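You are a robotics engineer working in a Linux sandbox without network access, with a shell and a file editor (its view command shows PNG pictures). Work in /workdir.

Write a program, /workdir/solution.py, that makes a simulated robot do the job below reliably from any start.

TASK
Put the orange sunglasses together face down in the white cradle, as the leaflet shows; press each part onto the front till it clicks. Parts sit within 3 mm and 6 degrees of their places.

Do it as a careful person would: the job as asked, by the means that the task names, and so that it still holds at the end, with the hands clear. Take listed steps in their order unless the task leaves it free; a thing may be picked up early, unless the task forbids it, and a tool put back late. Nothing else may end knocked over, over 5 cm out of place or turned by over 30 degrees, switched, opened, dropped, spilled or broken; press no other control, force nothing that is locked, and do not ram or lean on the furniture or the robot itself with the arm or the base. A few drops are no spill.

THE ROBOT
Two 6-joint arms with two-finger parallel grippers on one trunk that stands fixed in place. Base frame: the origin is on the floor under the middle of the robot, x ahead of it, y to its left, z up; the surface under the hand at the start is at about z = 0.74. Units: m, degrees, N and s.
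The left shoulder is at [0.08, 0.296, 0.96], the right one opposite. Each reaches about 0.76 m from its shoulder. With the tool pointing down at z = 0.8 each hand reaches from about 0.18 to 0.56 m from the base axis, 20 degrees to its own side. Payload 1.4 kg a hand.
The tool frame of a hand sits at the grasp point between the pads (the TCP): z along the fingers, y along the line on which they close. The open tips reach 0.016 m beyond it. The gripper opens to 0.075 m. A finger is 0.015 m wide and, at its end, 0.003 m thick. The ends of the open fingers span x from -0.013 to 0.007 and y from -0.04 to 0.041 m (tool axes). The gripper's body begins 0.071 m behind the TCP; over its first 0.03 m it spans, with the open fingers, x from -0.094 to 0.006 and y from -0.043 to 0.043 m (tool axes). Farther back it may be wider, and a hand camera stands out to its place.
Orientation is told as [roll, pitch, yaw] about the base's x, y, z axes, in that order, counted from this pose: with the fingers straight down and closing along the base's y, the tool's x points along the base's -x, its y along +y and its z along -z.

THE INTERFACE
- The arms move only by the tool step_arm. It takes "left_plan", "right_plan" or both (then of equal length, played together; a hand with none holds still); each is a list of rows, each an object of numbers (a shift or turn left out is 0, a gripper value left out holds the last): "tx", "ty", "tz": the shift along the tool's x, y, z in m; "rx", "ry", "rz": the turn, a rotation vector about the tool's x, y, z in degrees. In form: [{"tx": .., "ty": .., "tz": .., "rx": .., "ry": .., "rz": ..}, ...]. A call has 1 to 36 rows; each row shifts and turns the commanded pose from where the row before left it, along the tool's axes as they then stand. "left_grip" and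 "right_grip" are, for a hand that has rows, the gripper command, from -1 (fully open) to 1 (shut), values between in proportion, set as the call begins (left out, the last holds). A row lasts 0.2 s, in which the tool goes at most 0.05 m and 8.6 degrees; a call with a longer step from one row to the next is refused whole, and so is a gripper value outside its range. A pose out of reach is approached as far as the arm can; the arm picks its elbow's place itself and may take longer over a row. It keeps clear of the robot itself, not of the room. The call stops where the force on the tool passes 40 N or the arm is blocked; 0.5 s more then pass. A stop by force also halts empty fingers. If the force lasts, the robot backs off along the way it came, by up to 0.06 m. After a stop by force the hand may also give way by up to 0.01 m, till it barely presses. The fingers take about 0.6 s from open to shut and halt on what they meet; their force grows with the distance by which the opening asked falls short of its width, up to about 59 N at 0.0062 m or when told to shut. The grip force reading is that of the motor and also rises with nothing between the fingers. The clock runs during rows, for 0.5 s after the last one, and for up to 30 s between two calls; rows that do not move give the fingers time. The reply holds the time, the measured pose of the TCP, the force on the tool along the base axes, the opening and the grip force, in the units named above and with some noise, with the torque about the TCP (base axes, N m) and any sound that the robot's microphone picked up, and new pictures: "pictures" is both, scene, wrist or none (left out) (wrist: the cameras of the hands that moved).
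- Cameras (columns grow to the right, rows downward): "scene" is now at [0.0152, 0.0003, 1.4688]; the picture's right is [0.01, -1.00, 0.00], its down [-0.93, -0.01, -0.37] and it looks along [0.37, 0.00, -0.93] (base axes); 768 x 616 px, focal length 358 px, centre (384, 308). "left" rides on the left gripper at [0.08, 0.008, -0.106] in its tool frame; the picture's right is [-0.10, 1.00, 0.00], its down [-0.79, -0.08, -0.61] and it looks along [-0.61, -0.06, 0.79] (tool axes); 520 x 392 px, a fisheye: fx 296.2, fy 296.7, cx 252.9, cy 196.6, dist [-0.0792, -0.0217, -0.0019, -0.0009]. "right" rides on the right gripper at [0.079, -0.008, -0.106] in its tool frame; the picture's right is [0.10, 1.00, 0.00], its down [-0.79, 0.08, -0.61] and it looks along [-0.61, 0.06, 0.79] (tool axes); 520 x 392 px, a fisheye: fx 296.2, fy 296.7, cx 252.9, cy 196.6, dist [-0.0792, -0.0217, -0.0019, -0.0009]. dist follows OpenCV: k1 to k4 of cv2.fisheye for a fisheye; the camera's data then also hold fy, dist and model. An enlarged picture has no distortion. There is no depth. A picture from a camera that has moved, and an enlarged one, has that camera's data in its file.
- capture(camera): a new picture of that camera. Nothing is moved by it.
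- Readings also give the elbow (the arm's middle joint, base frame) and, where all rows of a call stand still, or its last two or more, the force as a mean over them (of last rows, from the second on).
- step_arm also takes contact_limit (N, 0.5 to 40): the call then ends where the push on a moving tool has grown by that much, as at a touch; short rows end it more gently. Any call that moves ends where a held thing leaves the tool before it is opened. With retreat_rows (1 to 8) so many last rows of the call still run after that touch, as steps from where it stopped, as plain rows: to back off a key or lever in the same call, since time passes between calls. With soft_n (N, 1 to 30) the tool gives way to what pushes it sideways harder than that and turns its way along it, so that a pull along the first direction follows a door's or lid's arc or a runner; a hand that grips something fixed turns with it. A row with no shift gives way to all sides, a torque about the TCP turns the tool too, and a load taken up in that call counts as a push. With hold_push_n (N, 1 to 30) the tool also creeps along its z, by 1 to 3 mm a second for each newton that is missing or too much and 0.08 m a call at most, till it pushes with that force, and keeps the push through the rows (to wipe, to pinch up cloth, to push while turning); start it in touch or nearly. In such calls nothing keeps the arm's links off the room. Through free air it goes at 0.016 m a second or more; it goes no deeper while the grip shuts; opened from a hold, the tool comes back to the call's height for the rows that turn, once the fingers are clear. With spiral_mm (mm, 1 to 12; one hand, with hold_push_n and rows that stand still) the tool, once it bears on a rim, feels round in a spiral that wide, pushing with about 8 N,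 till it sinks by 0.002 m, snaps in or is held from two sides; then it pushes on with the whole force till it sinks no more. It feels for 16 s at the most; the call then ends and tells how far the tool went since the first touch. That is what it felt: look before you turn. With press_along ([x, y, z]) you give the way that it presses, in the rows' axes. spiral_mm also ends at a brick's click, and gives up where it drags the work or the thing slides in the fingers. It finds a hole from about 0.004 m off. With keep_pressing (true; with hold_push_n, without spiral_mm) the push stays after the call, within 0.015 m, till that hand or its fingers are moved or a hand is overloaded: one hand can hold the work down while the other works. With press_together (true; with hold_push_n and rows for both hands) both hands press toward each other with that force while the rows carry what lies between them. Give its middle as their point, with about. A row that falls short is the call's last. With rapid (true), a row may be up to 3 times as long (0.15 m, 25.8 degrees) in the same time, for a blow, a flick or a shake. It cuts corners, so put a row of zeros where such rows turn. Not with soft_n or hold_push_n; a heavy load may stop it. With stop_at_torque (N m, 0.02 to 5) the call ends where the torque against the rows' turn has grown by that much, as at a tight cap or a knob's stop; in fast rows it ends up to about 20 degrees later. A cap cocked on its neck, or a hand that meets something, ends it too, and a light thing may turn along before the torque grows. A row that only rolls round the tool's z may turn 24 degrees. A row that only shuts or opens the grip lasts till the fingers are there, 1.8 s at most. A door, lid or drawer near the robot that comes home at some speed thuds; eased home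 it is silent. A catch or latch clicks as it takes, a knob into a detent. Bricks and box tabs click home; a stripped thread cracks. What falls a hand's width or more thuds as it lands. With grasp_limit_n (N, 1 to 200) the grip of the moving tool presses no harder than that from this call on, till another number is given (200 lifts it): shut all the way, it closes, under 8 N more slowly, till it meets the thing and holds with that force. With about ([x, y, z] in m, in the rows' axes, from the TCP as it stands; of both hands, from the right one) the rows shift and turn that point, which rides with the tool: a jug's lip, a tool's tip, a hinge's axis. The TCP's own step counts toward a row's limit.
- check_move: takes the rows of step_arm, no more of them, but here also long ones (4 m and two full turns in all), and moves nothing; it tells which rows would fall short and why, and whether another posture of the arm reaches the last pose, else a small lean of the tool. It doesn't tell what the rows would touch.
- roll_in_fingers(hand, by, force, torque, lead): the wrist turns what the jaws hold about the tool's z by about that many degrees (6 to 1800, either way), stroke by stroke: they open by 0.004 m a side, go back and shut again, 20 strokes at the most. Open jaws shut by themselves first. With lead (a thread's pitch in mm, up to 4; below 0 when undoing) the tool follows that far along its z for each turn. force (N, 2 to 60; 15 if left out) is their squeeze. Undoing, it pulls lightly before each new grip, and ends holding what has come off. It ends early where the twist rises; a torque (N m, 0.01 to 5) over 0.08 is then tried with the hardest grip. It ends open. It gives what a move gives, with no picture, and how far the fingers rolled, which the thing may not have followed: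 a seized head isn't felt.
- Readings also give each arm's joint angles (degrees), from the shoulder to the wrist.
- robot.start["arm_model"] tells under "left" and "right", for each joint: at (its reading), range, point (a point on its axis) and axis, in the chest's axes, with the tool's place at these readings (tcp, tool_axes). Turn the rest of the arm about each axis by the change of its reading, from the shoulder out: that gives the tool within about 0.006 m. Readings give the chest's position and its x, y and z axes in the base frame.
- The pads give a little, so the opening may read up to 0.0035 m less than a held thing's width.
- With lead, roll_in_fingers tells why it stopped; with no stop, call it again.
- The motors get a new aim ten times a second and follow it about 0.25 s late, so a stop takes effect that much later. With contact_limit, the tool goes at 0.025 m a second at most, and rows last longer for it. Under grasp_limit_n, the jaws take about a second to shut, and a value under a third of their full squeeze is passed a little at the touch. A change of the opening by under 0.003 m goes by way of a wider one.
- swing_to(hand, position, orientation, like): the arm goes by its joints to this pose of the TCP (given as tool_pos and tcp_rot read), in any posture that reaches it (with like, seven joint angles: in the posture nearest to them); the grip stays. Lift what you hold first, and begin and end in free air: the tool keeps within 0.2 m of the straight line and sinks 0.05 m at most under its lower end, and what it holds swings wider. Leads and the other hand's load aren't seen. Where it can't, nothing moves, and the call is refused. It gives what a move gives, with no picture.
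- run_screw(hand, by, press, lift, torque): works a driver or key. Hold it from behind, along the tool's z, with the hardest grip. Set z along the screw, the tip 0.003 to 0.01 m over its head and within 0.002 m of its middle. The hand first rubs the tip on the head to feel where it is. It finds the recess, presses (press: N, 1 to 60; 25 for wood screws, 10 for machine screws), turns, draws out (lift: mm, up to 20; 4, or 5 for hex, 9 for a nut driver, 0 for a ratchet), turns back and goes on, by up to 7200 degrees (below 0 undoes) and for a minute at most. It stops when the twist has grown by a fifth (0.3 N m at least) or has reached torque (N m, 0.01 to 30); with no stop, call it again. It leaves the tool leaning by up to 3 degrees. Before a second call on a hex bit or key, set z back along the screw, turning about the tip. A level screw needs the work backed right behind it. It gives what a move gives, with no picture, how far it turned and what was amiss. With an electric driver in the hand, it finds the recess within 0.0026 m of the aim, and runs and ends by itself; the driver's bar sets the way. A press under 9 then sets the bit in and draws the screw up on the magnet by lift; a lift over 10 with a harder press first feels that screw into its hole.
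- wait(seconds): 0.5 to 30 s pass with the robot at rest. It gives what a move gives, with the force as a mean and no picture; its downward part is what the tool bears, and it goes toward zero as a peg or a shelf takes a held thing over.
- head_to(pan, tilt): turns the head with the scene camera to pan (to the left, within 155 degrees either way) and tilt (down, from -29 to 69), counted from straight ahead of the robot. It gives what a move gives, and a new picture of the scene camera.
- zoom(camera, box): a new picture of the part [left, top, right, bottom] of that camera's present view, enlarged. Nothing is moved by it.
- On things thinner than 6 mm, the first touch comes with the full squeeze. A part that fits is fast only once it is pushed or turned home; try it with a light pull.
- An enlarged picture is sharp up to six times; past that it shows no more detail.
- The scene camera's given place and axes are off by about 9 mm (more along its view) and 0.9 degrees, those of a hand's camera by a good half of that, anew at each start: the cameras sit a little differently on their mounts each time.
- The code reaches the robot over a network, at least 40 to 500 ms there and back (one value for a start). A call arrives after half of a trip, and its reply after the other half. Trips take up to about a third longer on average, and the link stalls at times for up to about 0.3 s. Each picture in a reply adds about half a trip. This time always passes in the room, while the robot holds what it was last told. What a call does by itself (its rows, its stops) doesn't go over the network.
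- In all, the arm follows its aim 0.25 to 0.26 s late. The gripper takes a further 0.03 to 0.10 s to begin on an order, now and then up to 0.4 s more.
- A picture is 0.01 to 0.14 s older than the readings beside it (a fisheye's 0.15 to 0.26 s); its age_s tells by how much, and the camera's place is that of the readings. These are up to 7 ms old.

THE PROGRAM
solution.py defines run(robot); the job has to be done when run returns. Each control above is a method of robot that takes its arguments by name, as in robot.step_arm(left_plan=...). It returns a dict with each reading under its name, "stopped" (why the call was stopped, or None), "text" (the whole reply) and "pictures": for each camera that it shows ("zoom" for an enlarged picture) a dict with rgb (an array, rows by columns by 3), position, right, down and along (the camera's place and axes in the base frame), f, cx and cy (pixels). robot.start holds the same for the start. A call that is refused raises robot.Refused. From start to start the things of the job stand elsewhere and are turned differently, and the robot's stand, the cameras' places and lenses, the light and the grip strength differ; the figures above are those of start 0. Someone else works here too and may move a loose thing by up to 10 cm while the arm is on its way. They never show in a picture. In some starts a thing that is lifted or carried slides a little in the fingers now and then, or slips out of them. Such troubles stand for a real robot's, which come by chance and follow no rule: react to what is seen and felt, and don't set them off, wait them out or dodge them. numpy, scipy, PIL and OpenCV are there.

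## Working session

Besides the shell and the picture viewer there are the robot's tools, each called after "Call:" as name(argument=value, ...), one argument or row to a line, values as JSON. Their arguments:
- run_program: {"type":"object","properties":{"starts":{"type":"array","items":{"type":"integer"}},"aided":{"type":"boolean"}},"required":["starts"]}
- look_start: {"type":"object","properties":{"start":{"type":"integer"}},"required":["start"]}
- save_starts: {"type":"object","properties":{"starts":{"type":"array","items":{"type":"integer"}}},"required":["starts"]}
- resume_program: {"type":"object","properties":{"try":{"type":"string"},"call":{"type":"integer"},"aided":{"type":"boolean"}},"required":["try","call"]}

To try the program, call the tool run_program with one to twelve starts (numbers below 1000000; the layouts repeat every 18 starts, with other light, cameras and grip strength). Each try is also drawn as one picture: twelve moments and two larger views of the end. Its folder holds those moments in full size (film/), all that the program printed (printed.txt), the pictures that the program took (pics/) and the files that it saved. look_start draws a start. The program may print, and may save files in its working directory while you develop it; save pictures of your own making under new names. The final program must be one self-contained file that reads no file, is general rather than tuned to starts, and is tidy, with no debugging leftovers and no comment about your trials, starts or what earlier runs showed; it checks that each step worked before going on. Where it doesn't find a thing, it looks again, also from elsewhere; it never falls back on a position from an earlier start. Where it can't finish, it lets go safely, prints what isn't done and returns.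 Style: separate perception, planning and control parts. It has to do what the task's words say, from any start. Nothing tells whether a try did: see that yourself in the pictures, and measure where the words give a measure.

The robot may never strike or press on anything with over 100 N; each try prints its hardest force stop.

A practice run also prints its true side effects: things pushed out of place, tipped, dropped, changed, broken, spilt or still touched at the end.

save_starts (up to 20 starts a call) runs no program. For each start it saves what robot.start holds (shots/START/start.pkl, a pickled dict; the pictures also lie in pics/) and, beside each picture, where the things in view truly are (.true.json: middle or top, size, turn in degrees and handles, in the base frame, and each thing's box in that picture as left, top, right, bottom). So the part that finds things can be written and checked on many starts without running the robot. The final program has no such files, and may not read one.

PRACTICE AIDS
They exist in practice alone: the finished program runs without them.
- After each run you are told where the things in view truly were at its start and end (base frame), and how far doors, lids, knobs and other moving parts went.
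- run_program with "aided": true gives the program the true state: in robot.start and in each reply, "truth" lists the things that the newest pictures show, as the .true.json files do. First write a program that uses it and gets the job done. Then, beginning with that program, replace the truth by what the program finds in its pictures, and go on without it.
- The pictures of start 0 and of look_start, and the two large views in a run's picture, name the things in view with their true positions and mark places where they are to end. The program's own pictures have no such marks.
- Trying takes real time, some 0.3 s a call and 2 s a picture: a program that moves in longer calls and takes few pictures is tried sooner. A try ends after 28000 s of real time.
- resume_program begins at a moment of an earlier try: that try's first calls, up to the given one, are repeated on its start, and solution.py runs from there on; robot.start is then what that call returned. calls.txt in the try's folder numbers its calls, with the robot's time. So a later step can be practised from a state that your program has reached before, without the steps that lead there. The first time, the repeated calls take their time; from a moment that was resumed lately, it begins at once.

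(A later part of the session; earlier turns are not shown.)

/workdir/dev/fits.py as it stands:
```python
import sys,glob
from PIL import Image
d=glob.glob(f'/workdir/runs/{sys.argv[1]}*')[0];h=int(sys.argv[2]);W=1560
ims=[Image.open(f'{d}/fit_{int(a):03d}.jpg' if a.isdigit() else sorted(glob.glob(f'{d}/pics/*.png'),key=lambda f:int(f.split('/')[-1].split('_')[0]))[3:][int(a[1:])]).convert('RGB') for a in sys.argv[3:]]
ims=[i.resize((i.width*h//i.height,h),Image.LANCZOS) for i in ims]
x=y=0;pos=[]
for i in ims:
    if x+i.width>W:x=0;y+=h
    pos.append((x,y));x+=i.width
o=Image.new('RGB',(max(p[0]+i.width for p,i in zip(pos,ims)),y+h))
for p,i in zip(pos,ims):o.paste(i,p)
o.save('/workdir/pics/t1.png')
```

```bash
cd /workdir && python3 dev/brief.py 035
```

```text
##### 035_start55
 [32 f15] front left 0 0 0 : ssssL(-0.1,0.7,-0.2)  2x(0.5,1.1,6.) 1x(-0.,0.8,2.1) G-0.1 6x(0.5,0.5,5.7) D-0.1 1x(0.3,0.6,-1.2) front ['0.7', '0.'] 
 [75 f49] right lens left 5 -90 7 : sssL(0.4,-0.1,0.7)  3x(-0.,0.3,3.2) D1.6 F3 P10! H1.0 
 [109 f80] left lens left 20 -90 14 : sss** [117 f83] the left hand fell short 
 [123 f84] left lens left 20 -90 14 : ss** [129 f86] the left hand fell short 
 [135 f87] left lens right -5 -90 22 (316.0,-220.0,740.0 yaw 30.0: s** [138 f88] the right hand fell short 
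 [144 f89] left lens right -5 90 22 (328.0,-228.0,740.0 yaw 90.0: s** [148 f90] the right hand fell short 
 [154 f91] left lens right 0 90 10 : s** [158 f92] the right hand fell short 
   Stopped, as the right hand fell short. Not fitted: left lens, nose pad, brow bar, left temple, right temple.
##### 035_start56
 [33 f19] front left 15 0 10 : sssL(-0.1,0.7,1.5)  2x(-0.3,-0.7,5.8) 1x(-0.1,-0.2,2.1) G-0.1 3x(0.1,-0.5,3.3) D1.2 1x(0.6,0.7,0.6) front ['0.6', '0.2'] 
 [69 f46] right lens left 20 -90 14 : sssL(0.3,-0.,-0.6)  5x(-0.1,0.5,4.3) D0.9 F1 P6! H0.5 
 [107 f85] left lens left 5 -90 4 : sssL(-0.1,-0.,0.8)  8x(0.1,-0.7,4.) D1.4 F3 P8! H1.0 
 [152 f136] nose pad right 15 0 11 : ssS-2.5 sssL(-0.1,-0.3,-0.1)  2x(-0.1,-0.7,10.9) 1x(-0.7,0.1,4.) G1.8 1x(0.3,-0.3,7.2) D1.1! H0.1 
 [189 f169] brow bar right 20 90 17 : sssL(-1.2,-0.,0.6)  2x(-0.3,-0.8,10.7) 1x(-0.3,-0.7,3.) G2.8 4x(0.5,0.6,8.2) D5.0 1x(0.5,0.9,5.7)  5x(-0.5,0.3,8.8) D1.1! H1.4 check [-0.2  0.3  0.2] True 
 [244 f248] left temple right 35 0 24 : sssL(-0.2,-0.6,0.4)  2x(1.,1.7,15.7)  1x(1.5,2.4,10.6) G-1.6  5x(0.1,0.2,13.) D-0.1 1x(0.5,0.2,1.9) P7! H1.4 
 [288 f309] right temple right 15 0 10 : sssL(0.1,-2.2,-2.)  2x(-0.1,1.5,16.3)  1x(-0.1,1.2,10.5) G-1.5  3x(0.,-0.2,12.7) D-1.3 1x(-0.7,0.1,0.7) P9! H1.9 check [0.3 0.1 0.3] True 
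##### 035_start59
 [32 f15] front left 0 0 0 : sssL(-0.1,0.7,0.6)  2x(-0.2,0.7,6.8) 1x(-0.4,0.6,2.2) G-0.2 2x(0.1,-0.4,4.1) D0.7 1x(0.3,0.3,-0.5) front ['-0.1', '0.1'] 
 [65 f40] right lens left 0 -90 0 : sssssL(0.7,0.,-0.1)  4x(0.4,0.5,6.) D1.1 F5! H0.7 
 [106 f79] left lens left 0 -90 0 : sssL(0.3,0.,0.7)  3x(-0.2,-0.2,4.9) D1.5 F4! H1.2 
 [141 f110] nose pad left 0 180 18 (310.4,12.8,740.0 yaw 120.0: ssS1.2 ssL(0.2,-0.8,0.7) 
 [161 f115] nose pad left 0 0 0 : ssS1.1 ssL(0.3,2.9,-2.5)  2x(0.6,-0.5,11.4) 1x(1.2,-0.2,1.6) G4.2 4x(-0.,0.4,7.7) D1.8! H0.2 
 [204 f161] brow bar right 25 90 18 : sssL(-0.,-0.1,0.3)  3x(1.8,0.3,10.) 1x(1.5,0.5,4.2) G1.6 5x(0.5,-0.3,7.9) D0.6! H1.6 check [-0.3  0.3 -0.3] True 
 [247 f217] left temple right 40 0 30 : sssL(-0.3,1.4,0.3)  2x(-0.,0.5,13.4)  1x(-0.1,0.7,10.4) G-1.4  3x(0.5,-0.5,10.9) D-0.3 1x(0.6,0.9,1.5) P4 P8! H1.6 
 [287 f266] right temple right 15 0 10 : ssssL(-0.4,-0.5,-0.) L(-0.3,-0.4,-5.4) 2x(-0.2,0.3,13.7) L(-0.4,-0.4,-0.3) 1x(0.6,-0.6,13.4) G-4.4  2x(-0.1,-0.2,11.8) D0.8 1x(-1.,-0.,3.5) P3! H1.5 check [-0.3 -0.2  0.2] True 
##### 035_start60
 [35 f25] front left 10 0 10 : sssL(-0.,1.4,3.1)  1x(-0.8,0.6,6.5) 1x(-0.3,0.6,2.3) G-0.3 4x(0.1,0.3,4.3) D2.5 1x(-0.2,0.2,1.9) front ['-0.1', '-0.3'] 
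 [71 f52] right lens left 0 -90 0 : sssL(-0.2,-0.1,0.9)  3x(0.6,-0.1,4.8) D2.0 F4 P10! H0.7 
 [106 f83] left lens left 0 90 0 : sssL(-0.7,0.,1.)  2x(-0.4,0.4,3.5) D1.8 F5 P12! H0.4 
 [141 f110] nose pad right 5 0 25 (363.2,-5.6,740.0 yaw -150.0: ssS-3.1 ssL(-0.6,1.5,0.5) 
 [164 f115] nose pad left 0 0 0 : ssS1.9 ssL(0.2,2.4,-3.3)  2x(0.4,-0.3,10.) 1x(0.3,-0.7,1.5) G4.3 6x(0.7,0.5,7.7) D1.7 1x(0.5,0.2,1.2) F4! H0.1 
 [220 f186] brow bar right -5 -90 22 (340.0,-20.0,740.0 yaw 60.0: ** [224 f196] the brow bar is not where it was 
 [231 f201] brow bar left 0 90 0 : ** [235 f211] the brow bar is not where it was 
 [242 f212] brow bar left 0 -90 21 (332.0,-20.0,740.0 yaw 60.0: sssL(1.3,-0.3,1.) 
 [259 f216] brow bar left 0 90 0 : sssL(-0.5,-0.,1.4)  3x(0.,0.3,10.2) 1x(1.1,0.6,4.8) G1.0 3x(-0.3,0.4,8.6) D1.3 1x(0.7,0.1,1.1) F8! H0.4 check [ 0.9 -0.1  0.1] True 
 [309 f277] left temple left 20 0 24 : ssssL(0.2,-2.4,-0.7)  2x(-0.7,0.3,13.7)  1x(-0.7,-0.2,10.2) G-1.2  3x(-0.4,-0.4,11.2) D-0.6 1x(0.7,-0.2,2.2) P4 P14! H0.8 
 [354 f337] right temple right 35 0 24 : ssssL(-0.7,-0.7,-0.1)  1x(1.5,0.6,12.7)  1x(1.8,0.4,9.1) G-0.1  4x(0.5,0.2,11.5) D-0.7 1x(-0.5,0.4,1.9) P2! H1.6 check [1.6 0.3 0.5] True 
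##### 035_start62
 [33 f15] front left 0 0 0 : sssL(-0.,0.2,0.8)  2x(1.4,0.3,7.2) 1x(1.3,0.2,2.1) G-0.1 3x(0.6,-0.3,5.1) D1.6 1x(0.,-0.5,0.8) front ['0.1', '-0.2'] 
 [67 f42] right lens left 0 -90 0 : sssL(1.,-0.1,0.4)  3x(-0.5,0.3,3.6) D2.6 F6! H0.5 
 [102 f75] left lens left 0 -90 0 : sssL(-0.7,-0.,1.2)  3x(0.,0.5,4.2) D2.0 F6! H1.3 
 [136 f110] nose pad left 5 0 4 : ssS-0.8 ssssL(-0.1,0.2,2.1)  2x(-1.1,0.3,8.9) 1x(-0.6,0.2,4.3) G1.5 3x(-0.1,0.6,8.3) D1.9 1x(-0.1,-0.1,1.2) POP  H0.4 F2 P11 P15 P20 P28 F5! F5! 
 [203 f168] brow bar right 10 90 7 : ssssL(-1.7,0.,-0.1)  3x(0.7,0.5,10.4) 1x(1.1,0.8,4.7) G1.1 6x(0.8,0.,8.2) D0.3! H0.4 check [ 1.3  0.5 -0.1] True 
 [252 f229] left temple right 30 0 22 : sssL(-0.2,-0.4,1.4)  2x(0.5,0.8,16.1)  1x(0.6,1.1,11.6) G-2.6  3x(-0.2,-0.1,11.8) D-0.1 1x(1.,0.5,2.4) P8! H1.9 
 [292 f278] right temple right 10 0 7 : ssssL(-0.1,1.1,1.5)  2x(0.,0.5,15.)  1x(0.1,0.5,13.7) G-4.7  5x(-0.5,0.3,11.4) D-0.2 1x(-0.6,0.6,2.5) P5! H2.3 check [ 0.6  0.1 -0.1] True 
##### 035_start63
 [32 f15] front left 0 0 0 : sssL(0.,0.1,0.8)  1x(-0.8,-0.2,8.1) 1x(0.1,-0.4,1.9) G0.1 3x(-0.,0.1,5.1) D0.1 1x(-0.1,0.5,-0.1) front ['-0.1', '0.2'] 
 [66 f40] right lens left 0 -90 0 : sssL(-0.8,-0.1,0.1)  3x(0.4,0.1,5.2) D1.3 F4! H0.7 
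 [100 f75] left lens left -10 -90 26 (260.0,84.0,740.0 yaw 30.0: sssssL(0.9,0.,0.9) 
 [120 f81] left lens left 0 -90 0 : sssL(0.3,0.,0.9)  2x(-0.2,0.,4.7) D1.8 F4! H1.0 
 [153 f108] nose pad left -15 0 30 (289.6,-72.8,740.0 yaw -60.0: ssS1.3 sssL(-0.,0.1,-2.6) 
 [177 f116] nose pad left 0 0 0 : ssS-0.6 sssL(-0.1,-0.3,0.2)  3x(0.8,0.2,11.) 1x(0.8,-1.1,3.7) G2.1 2x(0.,-0.6,9.1) D0.9! H0.3 
 [218 f157] brow bar left 0 -90 2 : sssL(0.9,0.1,0.1)  2x(-0.8,-0.3,8.6) 1x(-0.9,-0.,4.7) G1.1 5x(-0.4,-0.2,9.1) D2.5 1x(-1.,-0.2,2.5) H2.5 check [-1.1 -0.5  0.1] True 
 [262 f213] left temple right 30 0 23 : sssssL(-0.2,-1.6,-1.)  2x(-0.8,1.6,16.5)  1x(-1.,1.8,10.1) G-1.1  2x(-0.1,-0.5,12.8) D-0.2 1x(0.1,0.3,2.4) P2 P10! H1.8 
 [304 f262] right temple right 10 0 7 : sssL(-0.,-0.4,0.4)  1x(1.1,-1.2,16.)  1x(1.,-0.9,14.4) G-5.4  4x(-0.3,0.2,11.5) D-0.3 1x(-0.4,-0.,2.9) P4! H1.0 check [ 0.1 -0.2 -0.1] True 
##### 035_start64
 [33 f20] front left 25 0 18 : ssss** [44 f24] the front slipped out of the fingers 
 [50 f25] front left 25 0 18 : sssL(-0.1,-0.2,0.4)  2x(0.4,0.8,8.3) 1x(0.2,0.6,2.1) G-0.1 3x(-0.,0.1,4.1) D0.5 1x(-0.3,0.4,-0.5) front ['-0.6', '-0.5'] 
 [85 f52] right lens left 25 -90 30 : sssL(1.,-0.,0.7)  8x(-0.8,0.7,4.4) D1.3 F2 P5 P7! H0.4 
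 [133 f103] left lens left 20 -90 16 : sssL(0.1,-0.,-1.3)  4x(0.1,0.1,5.1) D1.0 F4 P10! H0.8 
 [171 f138] nose pad right 20 0 25 : ssS-3.2 ssssL(0.1,0.2,1.2) ** [191 f145] the nose pad slipped out of the fingers ** [245 f190] no nose pad is to be seen ** [295 f235] no nose pad is to be seen ** [345 f280] no nose pad is to be seen ** [395 f325] no nose pad is to be seen 
   Stopped, as no nose pad is to be seen. Not fitted: nose pad, brow bar, left temple, right temple.
##### 035_start70
 [34 f16] front left 0 0 0 : ssss** [45 f20] the front slipped out of the fingers 
 [51 f21] front left 0 0 0 : sssL(0.,-1.5,1.) ** [61 f25] the front slipped out of the fingers 
 [68 f35] front left 10 0 20 : sssL(-0.1,0.2,0.2)  2x(-0.4,-0.1,5.9) 1x(0.,-0.3,2.) G0.0 5x(0.5,0.1,4.6) D0.9 1x(0.,-0.1,-0.4) front ['0.', '-0.2'] 
 [107 f66] right lens left 0 -90 0 : sssL(0.6,-0.,0.5)  4x(-0.6,-0.1,4.9) D1.6 F3! H1.0 
 [142 f103] left lens left 0 -90 0 : ssssL(1.2,-0.1,0.2)  4x(-0.4,0.2,4.8) D1.1 F4 P10! H1.1 
 [183 f141] nose pad left 0 180 23 (294.4,148.8,740.0 yaw 120.0: ssS-2.2 sssL(0.5,0.9,1.) 
 [208 f147] nose pad left 0 0 0 : ssS-0.3 ssL(-0.,1.,-0.8)  1x(-0.2,-0.3,13.9) 1x(-0.3,-0.9,4.1) G1.7 2x(-0.2,-0.,7.2) D0.8! H0.2 
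 [244 f179] brow bar left 0 -90 0 : sssL(0.3,-0.,1.6)  3x(0.4,0.9,10.6) 1x(-0.,0.8,4.1) G1.7 4x(-0.7,-0.2,8.7) D1.3 1x(-0.5,0.,1.2) F4! H2.2 check [-0.4 -0.5 -0. ] True 
 [293 f239] left temple left 10 0 8 : ssssL(0.1,1.,-0.)  2x(0.2,-0.3,13.8) L(0.2,1.1,-6.) 1x(-0.1,-1.2,6.2) G2.8  3x(-0.4,0.2,10.9) D4.0 1x(-1.,-1.1,7.1)  2x(-0.3,0.1,11.2) D0.0 1x(0.5,0.3,2.6) P4! H2.0 
 [343 f307] right temple right 20 0 14 : ssssL(-0.1,0.5,0.7) L(0.1,0.5,-1.6) 2x(-1.1,0.9,14.1) L(0.2,0.5,5.) 1x(-0.7,0.7,16.4) G-7.4  3x(0.4,0.2,10.6) D2.4 1x(-0.6,0.2,5.7) P2 P7! H1.7 check [1.4 0.4 0.5] True 
```

```bash
cd /workdir && awk '/== left lens/{f=1} f' runs/035_start55/log.txt | cut -c1-200; awk '$1>=110' runs/035_start55/trace.txt | cut -c1-420; grep cradle runs/035_start55/log.txt
```

```text
[109 f80 p52] == left lens left lean 20 heading -90 cost 14 False
[111 f81 p53] locate 0.9 144 (214.3,84.3,762.9 yaw -97.5 tilt 0.1)
[111 f81 p53] seen [  6.    3.2 -44.3   0.3   1.3  -0.6]
[114 f82 p54] locate 0.95 152 (215.0,85.0,762.9 yaw -97.4 tilt 0.2)
[114 f82 p54] seen [ -5.5  -2.1 -12.9  -0.3  -0.2   0.2]
[116 f83 p55] locate 0.88 140 (214.9,85.2,762.6 yaw -97.4 tilt 0.2)
[116 f83 p55] seen [-0.2  2.  -0.4  0.2  0.1 -0. ]
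[117 f83 p55] TROUBLE the left hand fell short
[123 f84 p57] found ['(219.7,83.3,764.0 yaw 82.6 tilt 0.0)']
[123 f84 p57] == left lens left lean 20 heading -90 cost 14 False
[125 f85 p58] locate 0.89 142 (214.3,84.3,763.0 yaw -97.6 tilt 0.1)
[125 f85 p58] seen [  3.3   3.8 -46.6   0.3   0.8  -1.3]
[128 f86 p59] locate 0.96 154 (215.1,85.0,762.8 yaw -97.4 tilt 0.2)
[128 f86 p59] seen [ -6.3  -0.3 -13.4   0.1   0.2   0.3]
[129 f86 p59] TROUBLE the left hand fell short
[135 f87 p61] found ['(219.7,84.1,764.0 yaw 82.7 tilt 0.0)']
[135 f87 p61] == left lens right lean -5 heading -90 cost 22 (316.0,-220.0,740.0 yaw 30.0 tilt 0.0)
[137 f88 p62] locate 0.99 159 (215.9,82.9,764.9 yaw 82.5 tilt 0.2)
[137 f88 p62] seen [ -1.5   0.1 -46.4  -0.1  -0.2  -1.1]
[138 f88 p62] TROUBLE the right hand fell short
[144 f89 p64] found ['(219.7,84.1,764.0 yaw 82.6 tilt 0.0)']
[144 f89 p64] == left lens right lean -5 heading 90 cost 22 (328.0,-228.0,740.0 yaw 90.0 tilt 0.0)
[146 f90 p65] locate 0.98 157 (216.1,83.2,765.0 yaw -97.6 tilt 0.2)
[146 f90 p65] seen [  1.2  -2.7 -48.7   0.3  -0.3  -1. ]
[148 f90 p65] TROUBLE the right hand fell short
[154 f91 p67] found ['(220.6,83.0,764.0 yaw 82.7 tilt 0.0)']
[154 f91 p67] == left lens right lean 0 heading 90 cost 10 False
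[156 f92 p68] locate 0.99 158 (216.1,83.5,764.5 yaw -97.7 tilt 0.2)
[156 f92 p68] seen [  2.8  -5.4 -43.8   0.5  -0.   -1.2]
[158 f92 p68] TROUBLE the right hand fell short
Stopped, as the right hand fell short. Not fitted: left lens, nose pad, brow bar, left temple, right temple.
110 step_arm left {'left_plan': 29, 'left_grip': -0.4} t 210.1 [0.2228, 0.1008, 0.8262] [2.7, -2.5, -1.1] 0.0522 0.1 None []
112 step_arm left {'left_plan': 12} t 213.3 [0.2162, 0.078, 0.8037] [-0.3, -1.0, 1.6] 0.0522 0.0 None []
113 step_arm left {'left_plan': 12} t 216.3 [0.215, 0.08, 0.801] [-0.1, 0.0, 2.8] 0.0522 0.0 None []
115 step_arm left {'left_plan': 16} t 220.2 [0.2193, 0.0803, 0.787] [-1.1, -0.7, 1.8] 0.0522 0.0 None []
117 step_arm left {'left_plan': 17} t 223.8 [0.2154, 0.08, 0.7942] [-0.5, -0.2, 1.5] 0.0522 0.0 None ["left hand out of reach, approached as far as the arm can: row 14 (row 14: the arm would meet the robot's body; short by 0.003 m and 0.0 degrees)"]
118 step_arm left {'left_plan': 2} t 224.8 [0.2154, 0.08, 0.7942] [-0.5, 0.2, 1.8] 0.0522 0.0 None []
119 step_arm left {'left_plan': 4, 'left_grip': -0.4} t 226.2 [0.2154, 0.0801, 0.7941] [-0.6, 0.7, 2.5] 0.0522 0.0 None []
120 step_arm left {'left_plan': 8} t 228.3 [0.2196, 0.0969, 0.8336] [-0.1, -0.8, -2.5] 0.0522 0.0 None []
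121 step_arm left {'left_plan': 29} t 234.7 [0.2264, 0.4991, 0.9588] [-1.7, -2.3, -1.1] 0.0522 0.1 None []
124 step_arm left {'left_plan': 29, 'left_grip': -0.4} t 243.0 [0.2231, 0.0991, 0.8295] [1.9, -0.3, -1.4] 0.0522 0.2 None []
126 step_arm left {'left_plan': 12} t 246.2 [0.2166, 0.0777, 0.8035] [0.0, 0.7, 2.0] 0.0522 0.1 None []
127 step_arm left {'left_plan': 12} t 249.2 [0.2168, 0.0792, 0.8016] [-1.1, 0.5, 3.1] 0.0522 0.0 None []
129 step_arm left {'left_plan': 16} t 252.7 [0.2159, 0.0808, 0.7928] [-1.2, 1.1, 1.3] 0.0522 0.0 None ["left hand out of reach, approached as far as the arm can: row 13 (row 13: the arm would meet the robot's body; short by 0.003 m and 0.0 degrees)"]
130 step_arm left {'left_plan': 2} t 253.6 [0.2159, 0.0808, 0.7928] [-1.1, 1.8, 2.5] 0.0522 0.1 None []
131 step_arm left {'left_plan': 4, 'left_grip': -0.4} t 255.0 [0.2159, 0.0808, 0.7928] [-1.2, 1.7, -0.7] 0.0522 0.1 None []
132 step_arm left {'left_plan': 8} t 257.2 [0.2188, 0.096, 0.834] [-0.7, -1.4, -2.4] 0.0522 0.1 None []
133 step_arm left {'left_plan': 29} t 263.6 [0.2245, 0.5014, 0.9583] [-2.5, -2.1, -1.9] 0.0522 0.0 None []
136 step_arm right {'right_plan': 36, 'right_grip': -0.4} t 282.1 [0.2193, 0.0975, 0.8298] [-1.2, -1.7, 0.7] 0.0531 0.1 None []
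138 step_arm right {'right_plan': 11} t 283.4 [0.213, 0.093, 0.8138] [0.2, -1.7, -0.4] 0.0531 0.0 None ["right hand out of reach, approached as far as the arm can: row 2 (row 2: the arm would meet the robot's body; short by 0.003 m and 0.0 degrees)"]
139 step_arm right {'right_plan': 2} t 284.4 [0.2135, 0.0943, 0.8143] [-1.0, -5.4, -0.1] 0.0531 0.1 None []
140 step_arm right {'right_plan': 4, 'right_grip': -0.41} t 285.8 [0.2135, 0.0944, 0.8143] [-1.7, -4.9, -0.5] 0.0531 0.0 None []
141 step_arm right {'right_plan': 8} t 287.9 [0.2122, 0.0993, 0.8549] [0.1, -0.9, -2.1] 0.0531 0.1 None []
142 step_arm right {'right_plan': 36} t 295.8 [0.2137, -0.4995, 0.9619] [2.9, -2.1, 1.7] 0.0531 0.1 None []
145 step_arm right {'right_plan': 35, 'right_grip': -0.4} t 313.7 [0.222, 0.095, 0.8325] [-2.0, -7.1, 0.0] 0.0531 0.1 None []
147 step_arm right {'right_plan': 12} t 317.0 [0.2226, 0.0922, 0.8019] [-0.4, 0.0, 2.1] 0.0531 0.1 None []
148 step_arm right {'right_plan': 11} t 318.0 [0.2159, 0.0953, 0.8071] [-0.4, 0.2, -1.4] 0.0531 0.0 None ["right hand out of reach, approached as far as the arm can: row 2 (row 2: the arm would meet the robot's body; short by 0.004 m and 1.0 degrees)"]
149 step_arm right {'right_plan': 2} t 319.0 [0.2157, 0.0952, 0.8073] [-0.1, -0.1, -1.9] 0.0531 0.1 None []
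150 step_arm right {'right_plan': 4, 'right_grip': -0.41} t 320.3 [0.2158, 0.0954, 0.8074] [0.3, -0.9, -1.5] 0.0531 0.0 None []
151 step_arm right {'right_plan': 8} t 322.5 [0.2155, 0.0992, 0.8515] [0.2, 0.0, -1.8] 0.0531 0.1 None []
152 step_arm right {'right_plan': 36} t 330.4 [0.2155, -0.4987, 0.9661] [1.8, -2.2, 1.0] 0.0531 0.1 None []
155 step_arm right {'right_plan': 35, 'right_grip': -0.4} t 340.6 [0.224, 0.0884, 0.8273] [-2.2, -5.9, 0.5] 0.0531 0.1 None []
157 step_arm right {'right_plan': 11} t 343.6 [0.2206, 0.0928, 0.8008] [0.5, -0.3, 2.2] 0.0531 0.2 None []
158 step_arm right {'right_plan': 11} t 344.6 [0.2164, 0.0939, 0.8069] [1.8, 1.7, -2.2] 0.0531 0.0 None ["right hand out of reach, approached as far as the arm can: row 2 (row 2: the arm would meet the robot's body; short by 0.003 m and 0.0 degrees)"]
159 step_arm right {'right_plan': 2} t 345.5 [0.216, 0.094, 0.807] [2.4, 3.1, -1.3] 0.0531 0.1 None []
160 step_arm right {'right_plan': 4, 'right_grip': -0.41} t 346.9 [0.216, 0.094, 0.8071] [1.2, 3.6, -2.2] 0.0531 0.0 None []
161 step_arm right {'right_plan': 8} t 349.1 [0.215, 0.0932, 0.852] [0.3, 0.3, -1.7] 0.0531 0.0 None []
162 step_arm right {'right_plan': 35} t 356.7 [0.2173, -0.4995, 0.9633] [2.2, -2.0, 1.0] 0.0531 0.0 None []
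[6 f2 p3] cradle (349.6,-53.0,762.0 yaw -90.9 tilt 0.0)
[17 f8 p9] cradle (349.5,-53.1,762.0 yaw -90.8 tilt 0.1) [-0.1  0.2  0.4  0.9 -0.2  0.4 -0.6 -2.8]
[29 f14 p15] cradle (349.7,-53.0,762.0 yaw -90.9 tilt 0.2) [ 0.2  0.3  0.5  1.5  1.4 -1.9  1.8 -2. ]
```

```bash
cd /workdir && awk '/== nose pad/{f=1} f' runs/035_start64/log.txt | cut -c1-200 | head -40; awk '$1>=180 && $1<200' runs/035_start64/trace.txt | cut -c1-300;  python3 dev/fits.py 035_start64 380 145 146 147 148 149 150 151 152
```

```text
[171 f138 p75] == nose pad right lean 20 heading 0 cost 25 False
[173 f139 p76] locate 0.57 116 (512.8,-339.3,740.0 yaw 15.8 tilt 0.2)
[173 f139 p76] seen [ -8.5  -3.4 -43.3   0.2   0.6   1.2]
[176 f140 p77] locate 0.57 112 (511.9,-341.1,739.9 yaw 15.4 tilt 0.1)
[176 f140 p77] seen [ -6.4  -1.1 -13.1  -0.4  -0.3  -0.5]
[178 f140 p77] land -0.4 [-3.2, 1.0, 1.7]
[179 f140 p77] land 0.6 [-3.5, 0.5, 5.2]
[180 f140 p77] land 2.8 [-3.7, 0.0, 8.4]
[180 f140 p77] sounded -3.2
[181 f141 p78] locate 0.71 118 (511.0,-338.1,736.8 yaw 15.1 tilt 0.1)
[181 f141 p78] seen [ 3.8 -0.7  2.7 -0.1  0.  -0.5]
[183 f142 p79] locate 0.75 138 (510.4,-337.4,736.7 yaw 15.6 tilt 0.1)
[183 f142 p79] seen [ 1.8 -0.6 -0.3  0.2 -0.2  0.6]
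[185 f143 p80] locate 0.67 125 (510.4,-336.8,736.6 yaw 15.4 tilt 0.1)
[185 f143 p80] seen [-0.6 -0.3 -1.9 -0.2  0.2 -0. ]
[187 f144 p81] locate 0.76 141 (510.3,-336.3,736.5 yaw 15.5 tilt 0.1)
[187 f144 p81] seen [ 0.5 -0.1  1.   0.1  0.3 -0.1]
[190 f145 p82] load 0.74 0.2 0.0125 [ 0.1  0.  -0.2  0.2 -0.3  0.6] [ 0.1  0.2  1.2  0.5 -0.3  0.6]
[191 f145 p82] TROUBLE the nose pad slipped out of the fingers
[201 f150 p88] found []
[209 f157 p96] found []
[219 f166 p106] found []
[231 f177 p118] found []
[245 f190 p132] found []
[245 f190 p132] TROUBLE no nose pad is to be seen
[251 f195 p138] found []
[259 f202 p146] found []
[269 f211 p156] found []
[281 f222 p168] found []
[295 f235 p182] found []
[295 f235 p182] TROUBLE no nose pad is to be seen
[301 f240 p188] found []
[309 f247 p196] found []
[319 f256 p206] found []
[331 f267 p218] found []
[345 f280 p232] found []
[345 f280 p232] TROUBLE no nose pad is to be seen
[351 f285 p238] found []
[359 f292 p246] found []
[369 f301 p256] found []
180 step_arm right {'right_plan': 4} t 354.4 [0.4934, -0.3492, 0.7583] [-3.7, 0.0, 8.4] 0.0274 0.7 None []
182 step_arm right {'right_plan': 17} t 358.6 [0.4925, -0.3477, 0.7617] [-1.1, 0.9, 1.7] 0.0274 0.1 None []
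184 step_arm right {'right_plan': 17} t 362.8 [0.4918, -0.3455, 0.764] [-0.8, 0.6, 1.9] 0.0274 0.2 None []
186 step_arm right {'right_plan': 17} t 367.0 [0.4915, -0.345, 0.7609] [-1.6, 1.3, 1.1] 0.0274 0.0 None []
188 step_arm right {'right_plan': 8, 'grasp_limit_n': 40, 'right_grip': 1.0} t 369.9 [0.4915, -0.345, 0.7606] [-1.7, 0.1, 3.8] 0.0125 31.8 None []
189 step_arm right {'right_plan': 6} t 371.7 [0.4911, -0.3454, 0.7844] [1.7, -0.1, -3.2] 0.0125 31.0 None []
191 step_arm right {'right_plan': 36} t 379.9 [0.5063, -0.0885, 0.9374] [-5.0, -2.4, -1.3] 0.0 0.0 stopped in row 36 (right hand): the held thing left the tool; the commanded pose is now the measured one ['heard: thud', 'stopped in row 36 (right hand): the held thing left the tool; the commanded pos
192 step_arm right {'right_plan': 2} t 380.8 [0.5089, -0.0878, 0.9404] [-5.9, -3.5, -2.9] 0.0 0.1 None []
193 step_arm right {'right_plan': 4, 'right_grip': 0.28} t 382.4 [0.5067, -0.0886, 0.9378] [5.0, 2.0, 1.8] 0.0271 0.1 None []
194 step_arm right {'right_plan': 8} t 384.5 [0.5178, -0.0797, 0.9848] [-4.2, -2.9, -3.5] 0.0271 0.1 None []
195 step_arm right {'right_plan': 25} t 390.1 [0.2015, -0.5114, 0.999] [2.7, -2.2, 1.9] 0.0271 0.1 None []
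```

View /workdir/pics/t1.png

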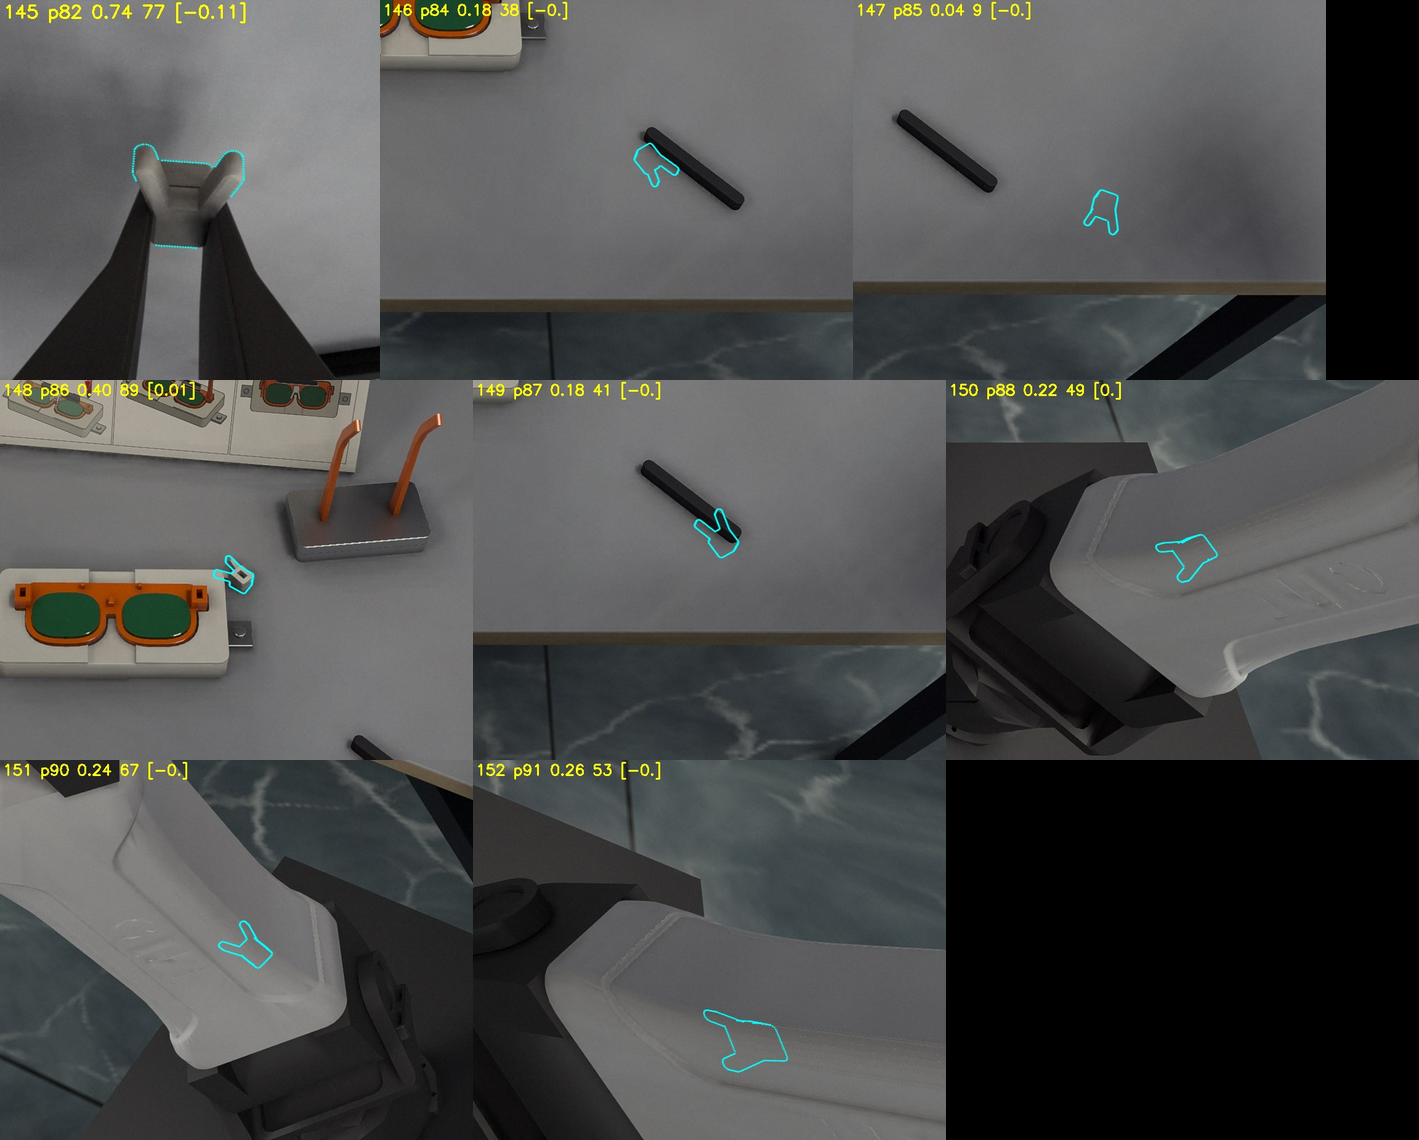

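View /workdir/runs/035_start64/film.png

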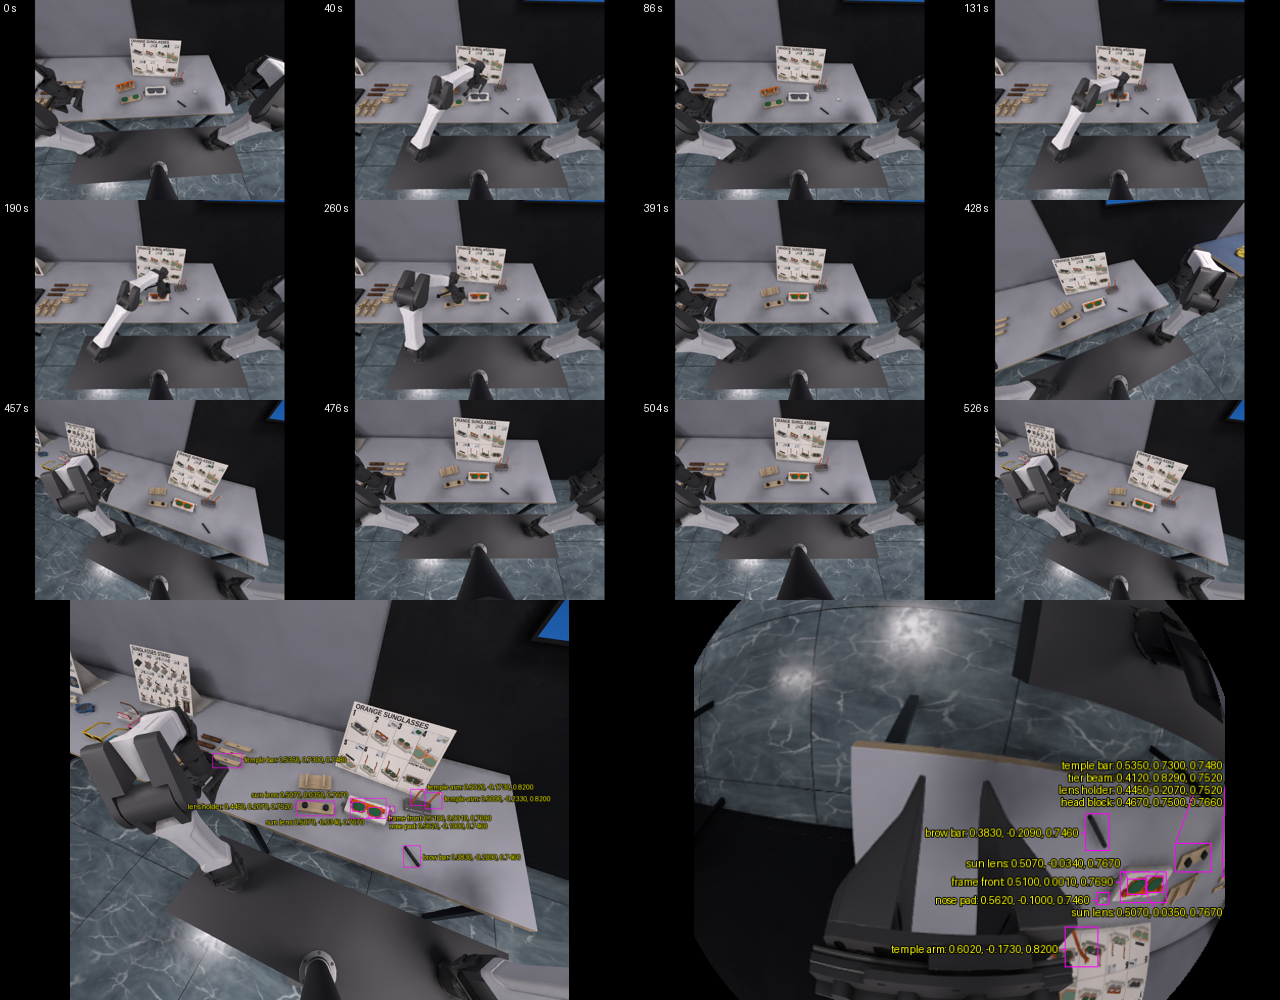

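```bash
cd /workdir && for r in 035_start64 035_start70 023_start9 029_start32 029_start31 025_start25; do echo == $r; grep -B3 "left the tool" runs/$r/trace.txt | cut -c1-190; done; sed -n '/== front/,/slipped/p' runs/035_start64/log.txt | head -12 | cut -c1-150;  sed -n '/== front/,/slipped/p' runs/035_start70/log.txt | head -24 | cut -c1-150; grep -B4 -A2 "pop" runs/035_start62/trace.txt | cut -c1-200
```

```text
== 035_start64
39 step_arm left {'left_plan': 16} t 65.8 [0.5722, 0.2612, 0.7844] [-0.1, -1.0, 2.6] 0.033 0.1 None []
41 step_arm left {'left_plan': 17} t 70.0 [0.5722, 0.2611, 0.7831] [-1.1, -1.0, 1.4] 0.033 0.1 None []
43 step_arm left {'left_plan': 8, 'grasp_limit_n': 40, 'left_grip': 1.0} t 72.7 [0.5721, 0.2613, 0.7825] [-5.8, -0.2, 1.4] 0.0205 34.8 None []
44 step_arm left {'left_plan': 6} t 75.2 [0.5725, 0.2607, 0.8051] [0.2, -1.0, 0.1] 0.0 45.9 stopped in row 6 (left hand): the held thing left the tool; the commanded pose is now the measured
--
186 step_arm right {'right_plan': 17} t 367.0 [0.4915, -0.345, 0.7609] [-1.6, 1.3, 1.1] 0.0274 0.0 None []
188 step_arm right {'right_plan': 8, 'grasp_limit_n': 40, 'right_grip': 1.0} t 369.9 [0.4915, -0.345, 0.7606] [-1.7, 0.1, 3.8] 0.0125 31.8 None []
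189 step_arm right {'right_plan': 6} t 371.7 [0.4911, -0.3454, 0.7844] [1.7, -0.1, -3.2] 0.0125 31.0 None []
191 step_arm right {'right_plan': 36} t 379.9 [0.5063, -0.0885, 0.9374] [-5.0, -2.4, -1.3] 0.0 0.0 stopped in row 36 (right hand): the held thing left the tool; the commanded pose is now the
== 035_start70
40 step_arm left {'left_plan': 16} t 83.8 [0.5065, 0.3564, 0.7806] [-0.1, -0.2, 1.3] 0.0329 0.0 None []
42 step_arm left {'left_plan': 17} t 88.1 [0.5064, 0.3569, 0.78] [0.1, 0.7, 2.0] 0.0329 0.0 None []
44 step_arm left {'left_plan': 8, 'grasp_limit_n': 40, 'left_grip': 1.0} t 91.4 [0.5069, 0.3577, 0.7788] [-2.4, -1.1, 2.9] 0.0211 36.5 None []
45 step_arm left {'left_plan': 6} t 93.7 [0.5078, 0.3583, 0.8033] [-0.1, 0.0, 0.0] 0.0 3.7 stopped in row 6 (left hand): the held thing left the tool; the commanded pose is now the measured 
--
56 step_arm left {'left_plan': 16} t 118.5 [0.5045, 0.3561, 0.7791] [1.3, -0.1, 0.3] 0.033 0.0 None []
58 step_arm left {'left_plan': 8, 'grasp_limit_n': 40, 'left_grip': 1.0} t 121.4 [0.5055, 0.356, 0.779] [-2.1, -0.7, 1.3] 0.0213 36.3 None []
59 step_arm left {'left_plan': 6} t 123.2 [0.505, 0.3557, 0.8022] [1.0, -0.1, -1.9] 0.0213 35.9 None []
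61 step_arm left {'left_plan': 14} t 126.1 [0.4458, 0.1555, 0.8236] [-4.3, 3.1, 0.6] 0.0 40.8 stopped in row 11 (left hand): the held thing left the tool; the commanded pose is now the measu
== 023_start9
34 step_arm left {'left_plan': 12} t 65.5 [0.4179, 0.3075, 0.7944] [-1.0, 0.7, 1.5] 0.0335 0.1 None []
36 step_arm left {'left_plan': 15} t 69.5 [0.4175, 0.3081, 0.7786] [0.1, 0.7, 2.2] 0.0335 0.0 None []
38 step_arm left {'left_plan': 8, 'grasp_limit_n': 40, 'left_grip': 1.0} t 72.5 [0.4173, 0.308, 0.7784] [-0.4, -0.4, 4.0] 0.0213 36.7 None []
39 step_arm left {'left_plan': 6} t 74.8 [0.4174, 0.3093, 0.8025] [0.5, 0.4, 0.4] 0.0 1.7 stopped in row 6 (left hand): the held thing left the tool; the commanded pose is now the measured o
== 029_start32
38 step_arm left {'left_plan': 16} t 73.3 [0.4574, 0.4162, 0.7805] [-0.2, 0.4, 1.7] 0.0337 0.1 None []
40 step_arm left {'left_plan': 8, 'grasp_limit_n': 40, 'left_grip': 1.0} t 76.2 [0.4573, 0.416, 0.7802] [-0.7, -0.9, 3.3] 0.0218 33.4 None []
41 step_arm left {'left_plan': 6} t 78.0 [0.4576, 0.4159, 0.8025] [0.9, -0.1, -2.4] 0.0218 32.9 None []
43 step_arm left {'left_plan': 16} t 80.5 [0.4493, 0.291, 0.8225] [-5.2, 1.0, 0.8] 0.0 37.2 stopped in row 9 (left hand): the held thing left the tool; the commanded pose is now the measured
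== 029_start31
125 step_arm left {'left_plan': 16} t 248.3 [0.3015, 0.1199, 0.7808] [0.5, 0.1, 2.5] 0.053 0.0 None []
127 step_arm left {'left_plan': 8, 'grasp_limit_n': 40, 'left_grip': 1.0} t 251.1 [0.301, 0.119, 0.781] [-1.1, 1.3, 3.5] 0.0396 34.7 None []
128 step_arm left {'left_plan': 6} t 252.9 [0.3009, 0.1198, 0.8054] [1.0, 0.5, -2.7] 0.0396 33.7 None []
130 step_arm left {'left_plan': 36} t 254.6 [0.3061, 0.1144, 0.8108] [2.8, -0.9, -1.4] 0.0143 0.2 stopped in row 4 (left hand): the held thing left the tool; the commanded pose is now the me
== 025_start25
462 step_arm left {'left_plan': 14} t 854.1 [0.4316, -0.019, 0.7527] [-2.5, 1.2, 2.4] 0.0229 0.1 None []
464 step_arm left {'left_plan': 8, 'grasp_limit_n': 40, 'left_grip': 1.0} t 857.2 [0.432, -0.0195, 0.7523] [-1.6, 0.9, 2.8] 0.0081 43.1 None []
465 step_arm left {'left_plan': 6} t 859.1 [0.4316, -0.0198, 0.7766] [1.5, -1.9, -2.2] 0.0081 43.0 None []
467 step_arm left {'left_plan': 23} t 861.7 [0.4703, -0.0292, 0.8353] [4.4, -2.7, -1.9] 0.0 43.7 stopped in row 9 (left hand): the held thing left the tool; the commanded pose is now the mea
[33 f20 p18] == front left lean 25 heading 0 cost 18 False
[35 f21 p19] locate 0.98 839 (594.4,275.3,763.2 yaw -71.5 tilt 0.6)
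[35 f21 p19] seen [ -2.1  -6.8 -50.    1.6   0.8   1.5]
[38 f22 p20] locate 0.98 790 (593.6,275.0,762.7 yaw -71.8 tilt 0.5)
[38 f22 p20] seen [ -8.1   0.9 -13.4  -0.    0.1  -0.3]
[40 f23 p21] locate 0.97 749 (593.5,275.2,762.6 yaw -71.6 tilt 0.5)
[40 f23 p21] seen [-0.7 -0.6 -1.3  0.1 -0.1  0.3]
[42 f24 p22] locate 0.97 738 (593.5,274.7,762.5 yaw -71.8 tilt 0.6)
[42 f24 p22] seen [-0.4 -0.2 -0.1  0.   0.   0. ]
[44 f24 p22] TROUBLE the front slipped out of the fingers
[50 f25 p24] == front left lean 25 heading 0 cost 18 False
[52 f26 p25] locate 0.99 841 (585.6,270.4,763.0 yaw -69.4 tilt 0.5)
[34 f16 p18] == front left lean 0 heading 0 cost 0 False
[36 f17 p19] locate 0.99 699 (509.7,356.4,762.8 yaw -59.7 tilt 0.2)
[36 f17 p19] seen [  9.3  -5.7 -51.    0.1   0.3   0.9]
[39 f18 p20] locate 0.98 659 (508.9,357.4,762.5 yaw -59.7 tilt 0.3)
[39 f18 p20] seen [  0.2  -1.2 -14.7   0.    0.2   0.2]
[41 f19 p21] locate 0.98 635 (508.5,356.9,762.7 yaw -59.6 tilt 0.5)
[41 f19 p21] seen [-0.4 -0.3 -1.   0.2  0.1 -0.1]
[43 f20 p22] locate 0.98 637 (508.5,357.0,762.6 yaw -59.6 tilt 0.5)
[43 f20 p22] seen [-0.6  0.  -0.5  0.   0.  -0. ]
[45 f20 p22] TROUBLE the front slipped out of the fingers
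[51 f21 p24] == front left lean 0 heading 0 cost 0 False
[53 f22 p25] locate 0.99 697 (507.5,355.4,763.0 yaw -60.4 tilt 0.2)
[53 f22 p25] seen [  9.4  -6.4 -50.    0.1   0.1   1. ]
[55 f23 p26] locate 0.98 671 (506.8,356.0,762.5 yaw -60.4 tilt 0.3)
[55 f23 p26] seen [ -1.2  -1.8 -14.5  -0.3   0.4  -1.2]
[57 f24 p27] locate 0.97 632 (506.4,356.3,762.6 yaw -60.3 tilt 0.5)
[57 f24 p27] seen [-0.7 -0.1  0.4  0.1 -0.   0. ]
[60 f25 p28] load 1.0 0.8 0.0213 [0.8 0.  0.4 0.3 0.  0.2] [ 0.  -1.5  1.   0.1  0.2  0.2]
[61 f25 p28] TROUBLE the front slipped out of the fingers
[68 f35 p31] == front left lean 10 heading 0 cost 20 False
[70 f36 p32] locate 0.99 735 (436.9,212.5,754.5 yaw -56.5 tilt 31.7)
[70 f36 p32] seen [ -1.3  -3.5 -47.3  -0.3   0.1   1.1]
[73 f37 p33] locate 0.96 662 (436.4,212.5,754.3 yaw -56.5 tilt 31.8)
[73 f37 p33] seen [  6.1  -0.3 -13.7  -0.2   0.1  -0.3]
165 step_arm left {'left_plan': 13} t 350.0 [0.3682, 0.0467, 0.7932] [-2.7, 2.2, 1.6] 0.0124 32.2 None []
167 step_arm left {'left_plan': 13} t 354.3 [0.3694, 0.0462, 0.7939] [-0.8, 0.3, 1.6] 0.0124 32.4 None []
169 step_arm left {'left_plan': 13} t 358.6 [0.3709, 0.0485, 0.7928] [-0.4, 1.0, 2.3] 0.0124 32.9 None []
171 step_arm left {'left_plan': 6} t 361.4 [0.3701, 0.0482, 0.7857] [-2.2, 1.1, 3.0] 0.0124 32.8 None []
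173 step_arm left {'left_plan': 4, 'left_grip': 0.48} t 363.9 [0.3709, 0.045, 0.7849] [-0.2, -0.1, 2.5] 0.0194 0.0 None ['heard: snap, pop, pop']
174 step_arm left {'left_plan': 6} t 365.9 [0.3697, 0.0434, 0.8087] [0.5, -0.9, -2.5] 0.0194 0.0 None []
175 step_arm left {'left_plan': 4, 'left_grip': -0.06} t 367.6 [0.3704, 0.0438, 0.8098] [4.0, -2.2, -1.2] 0.0394 0.0 None []
```

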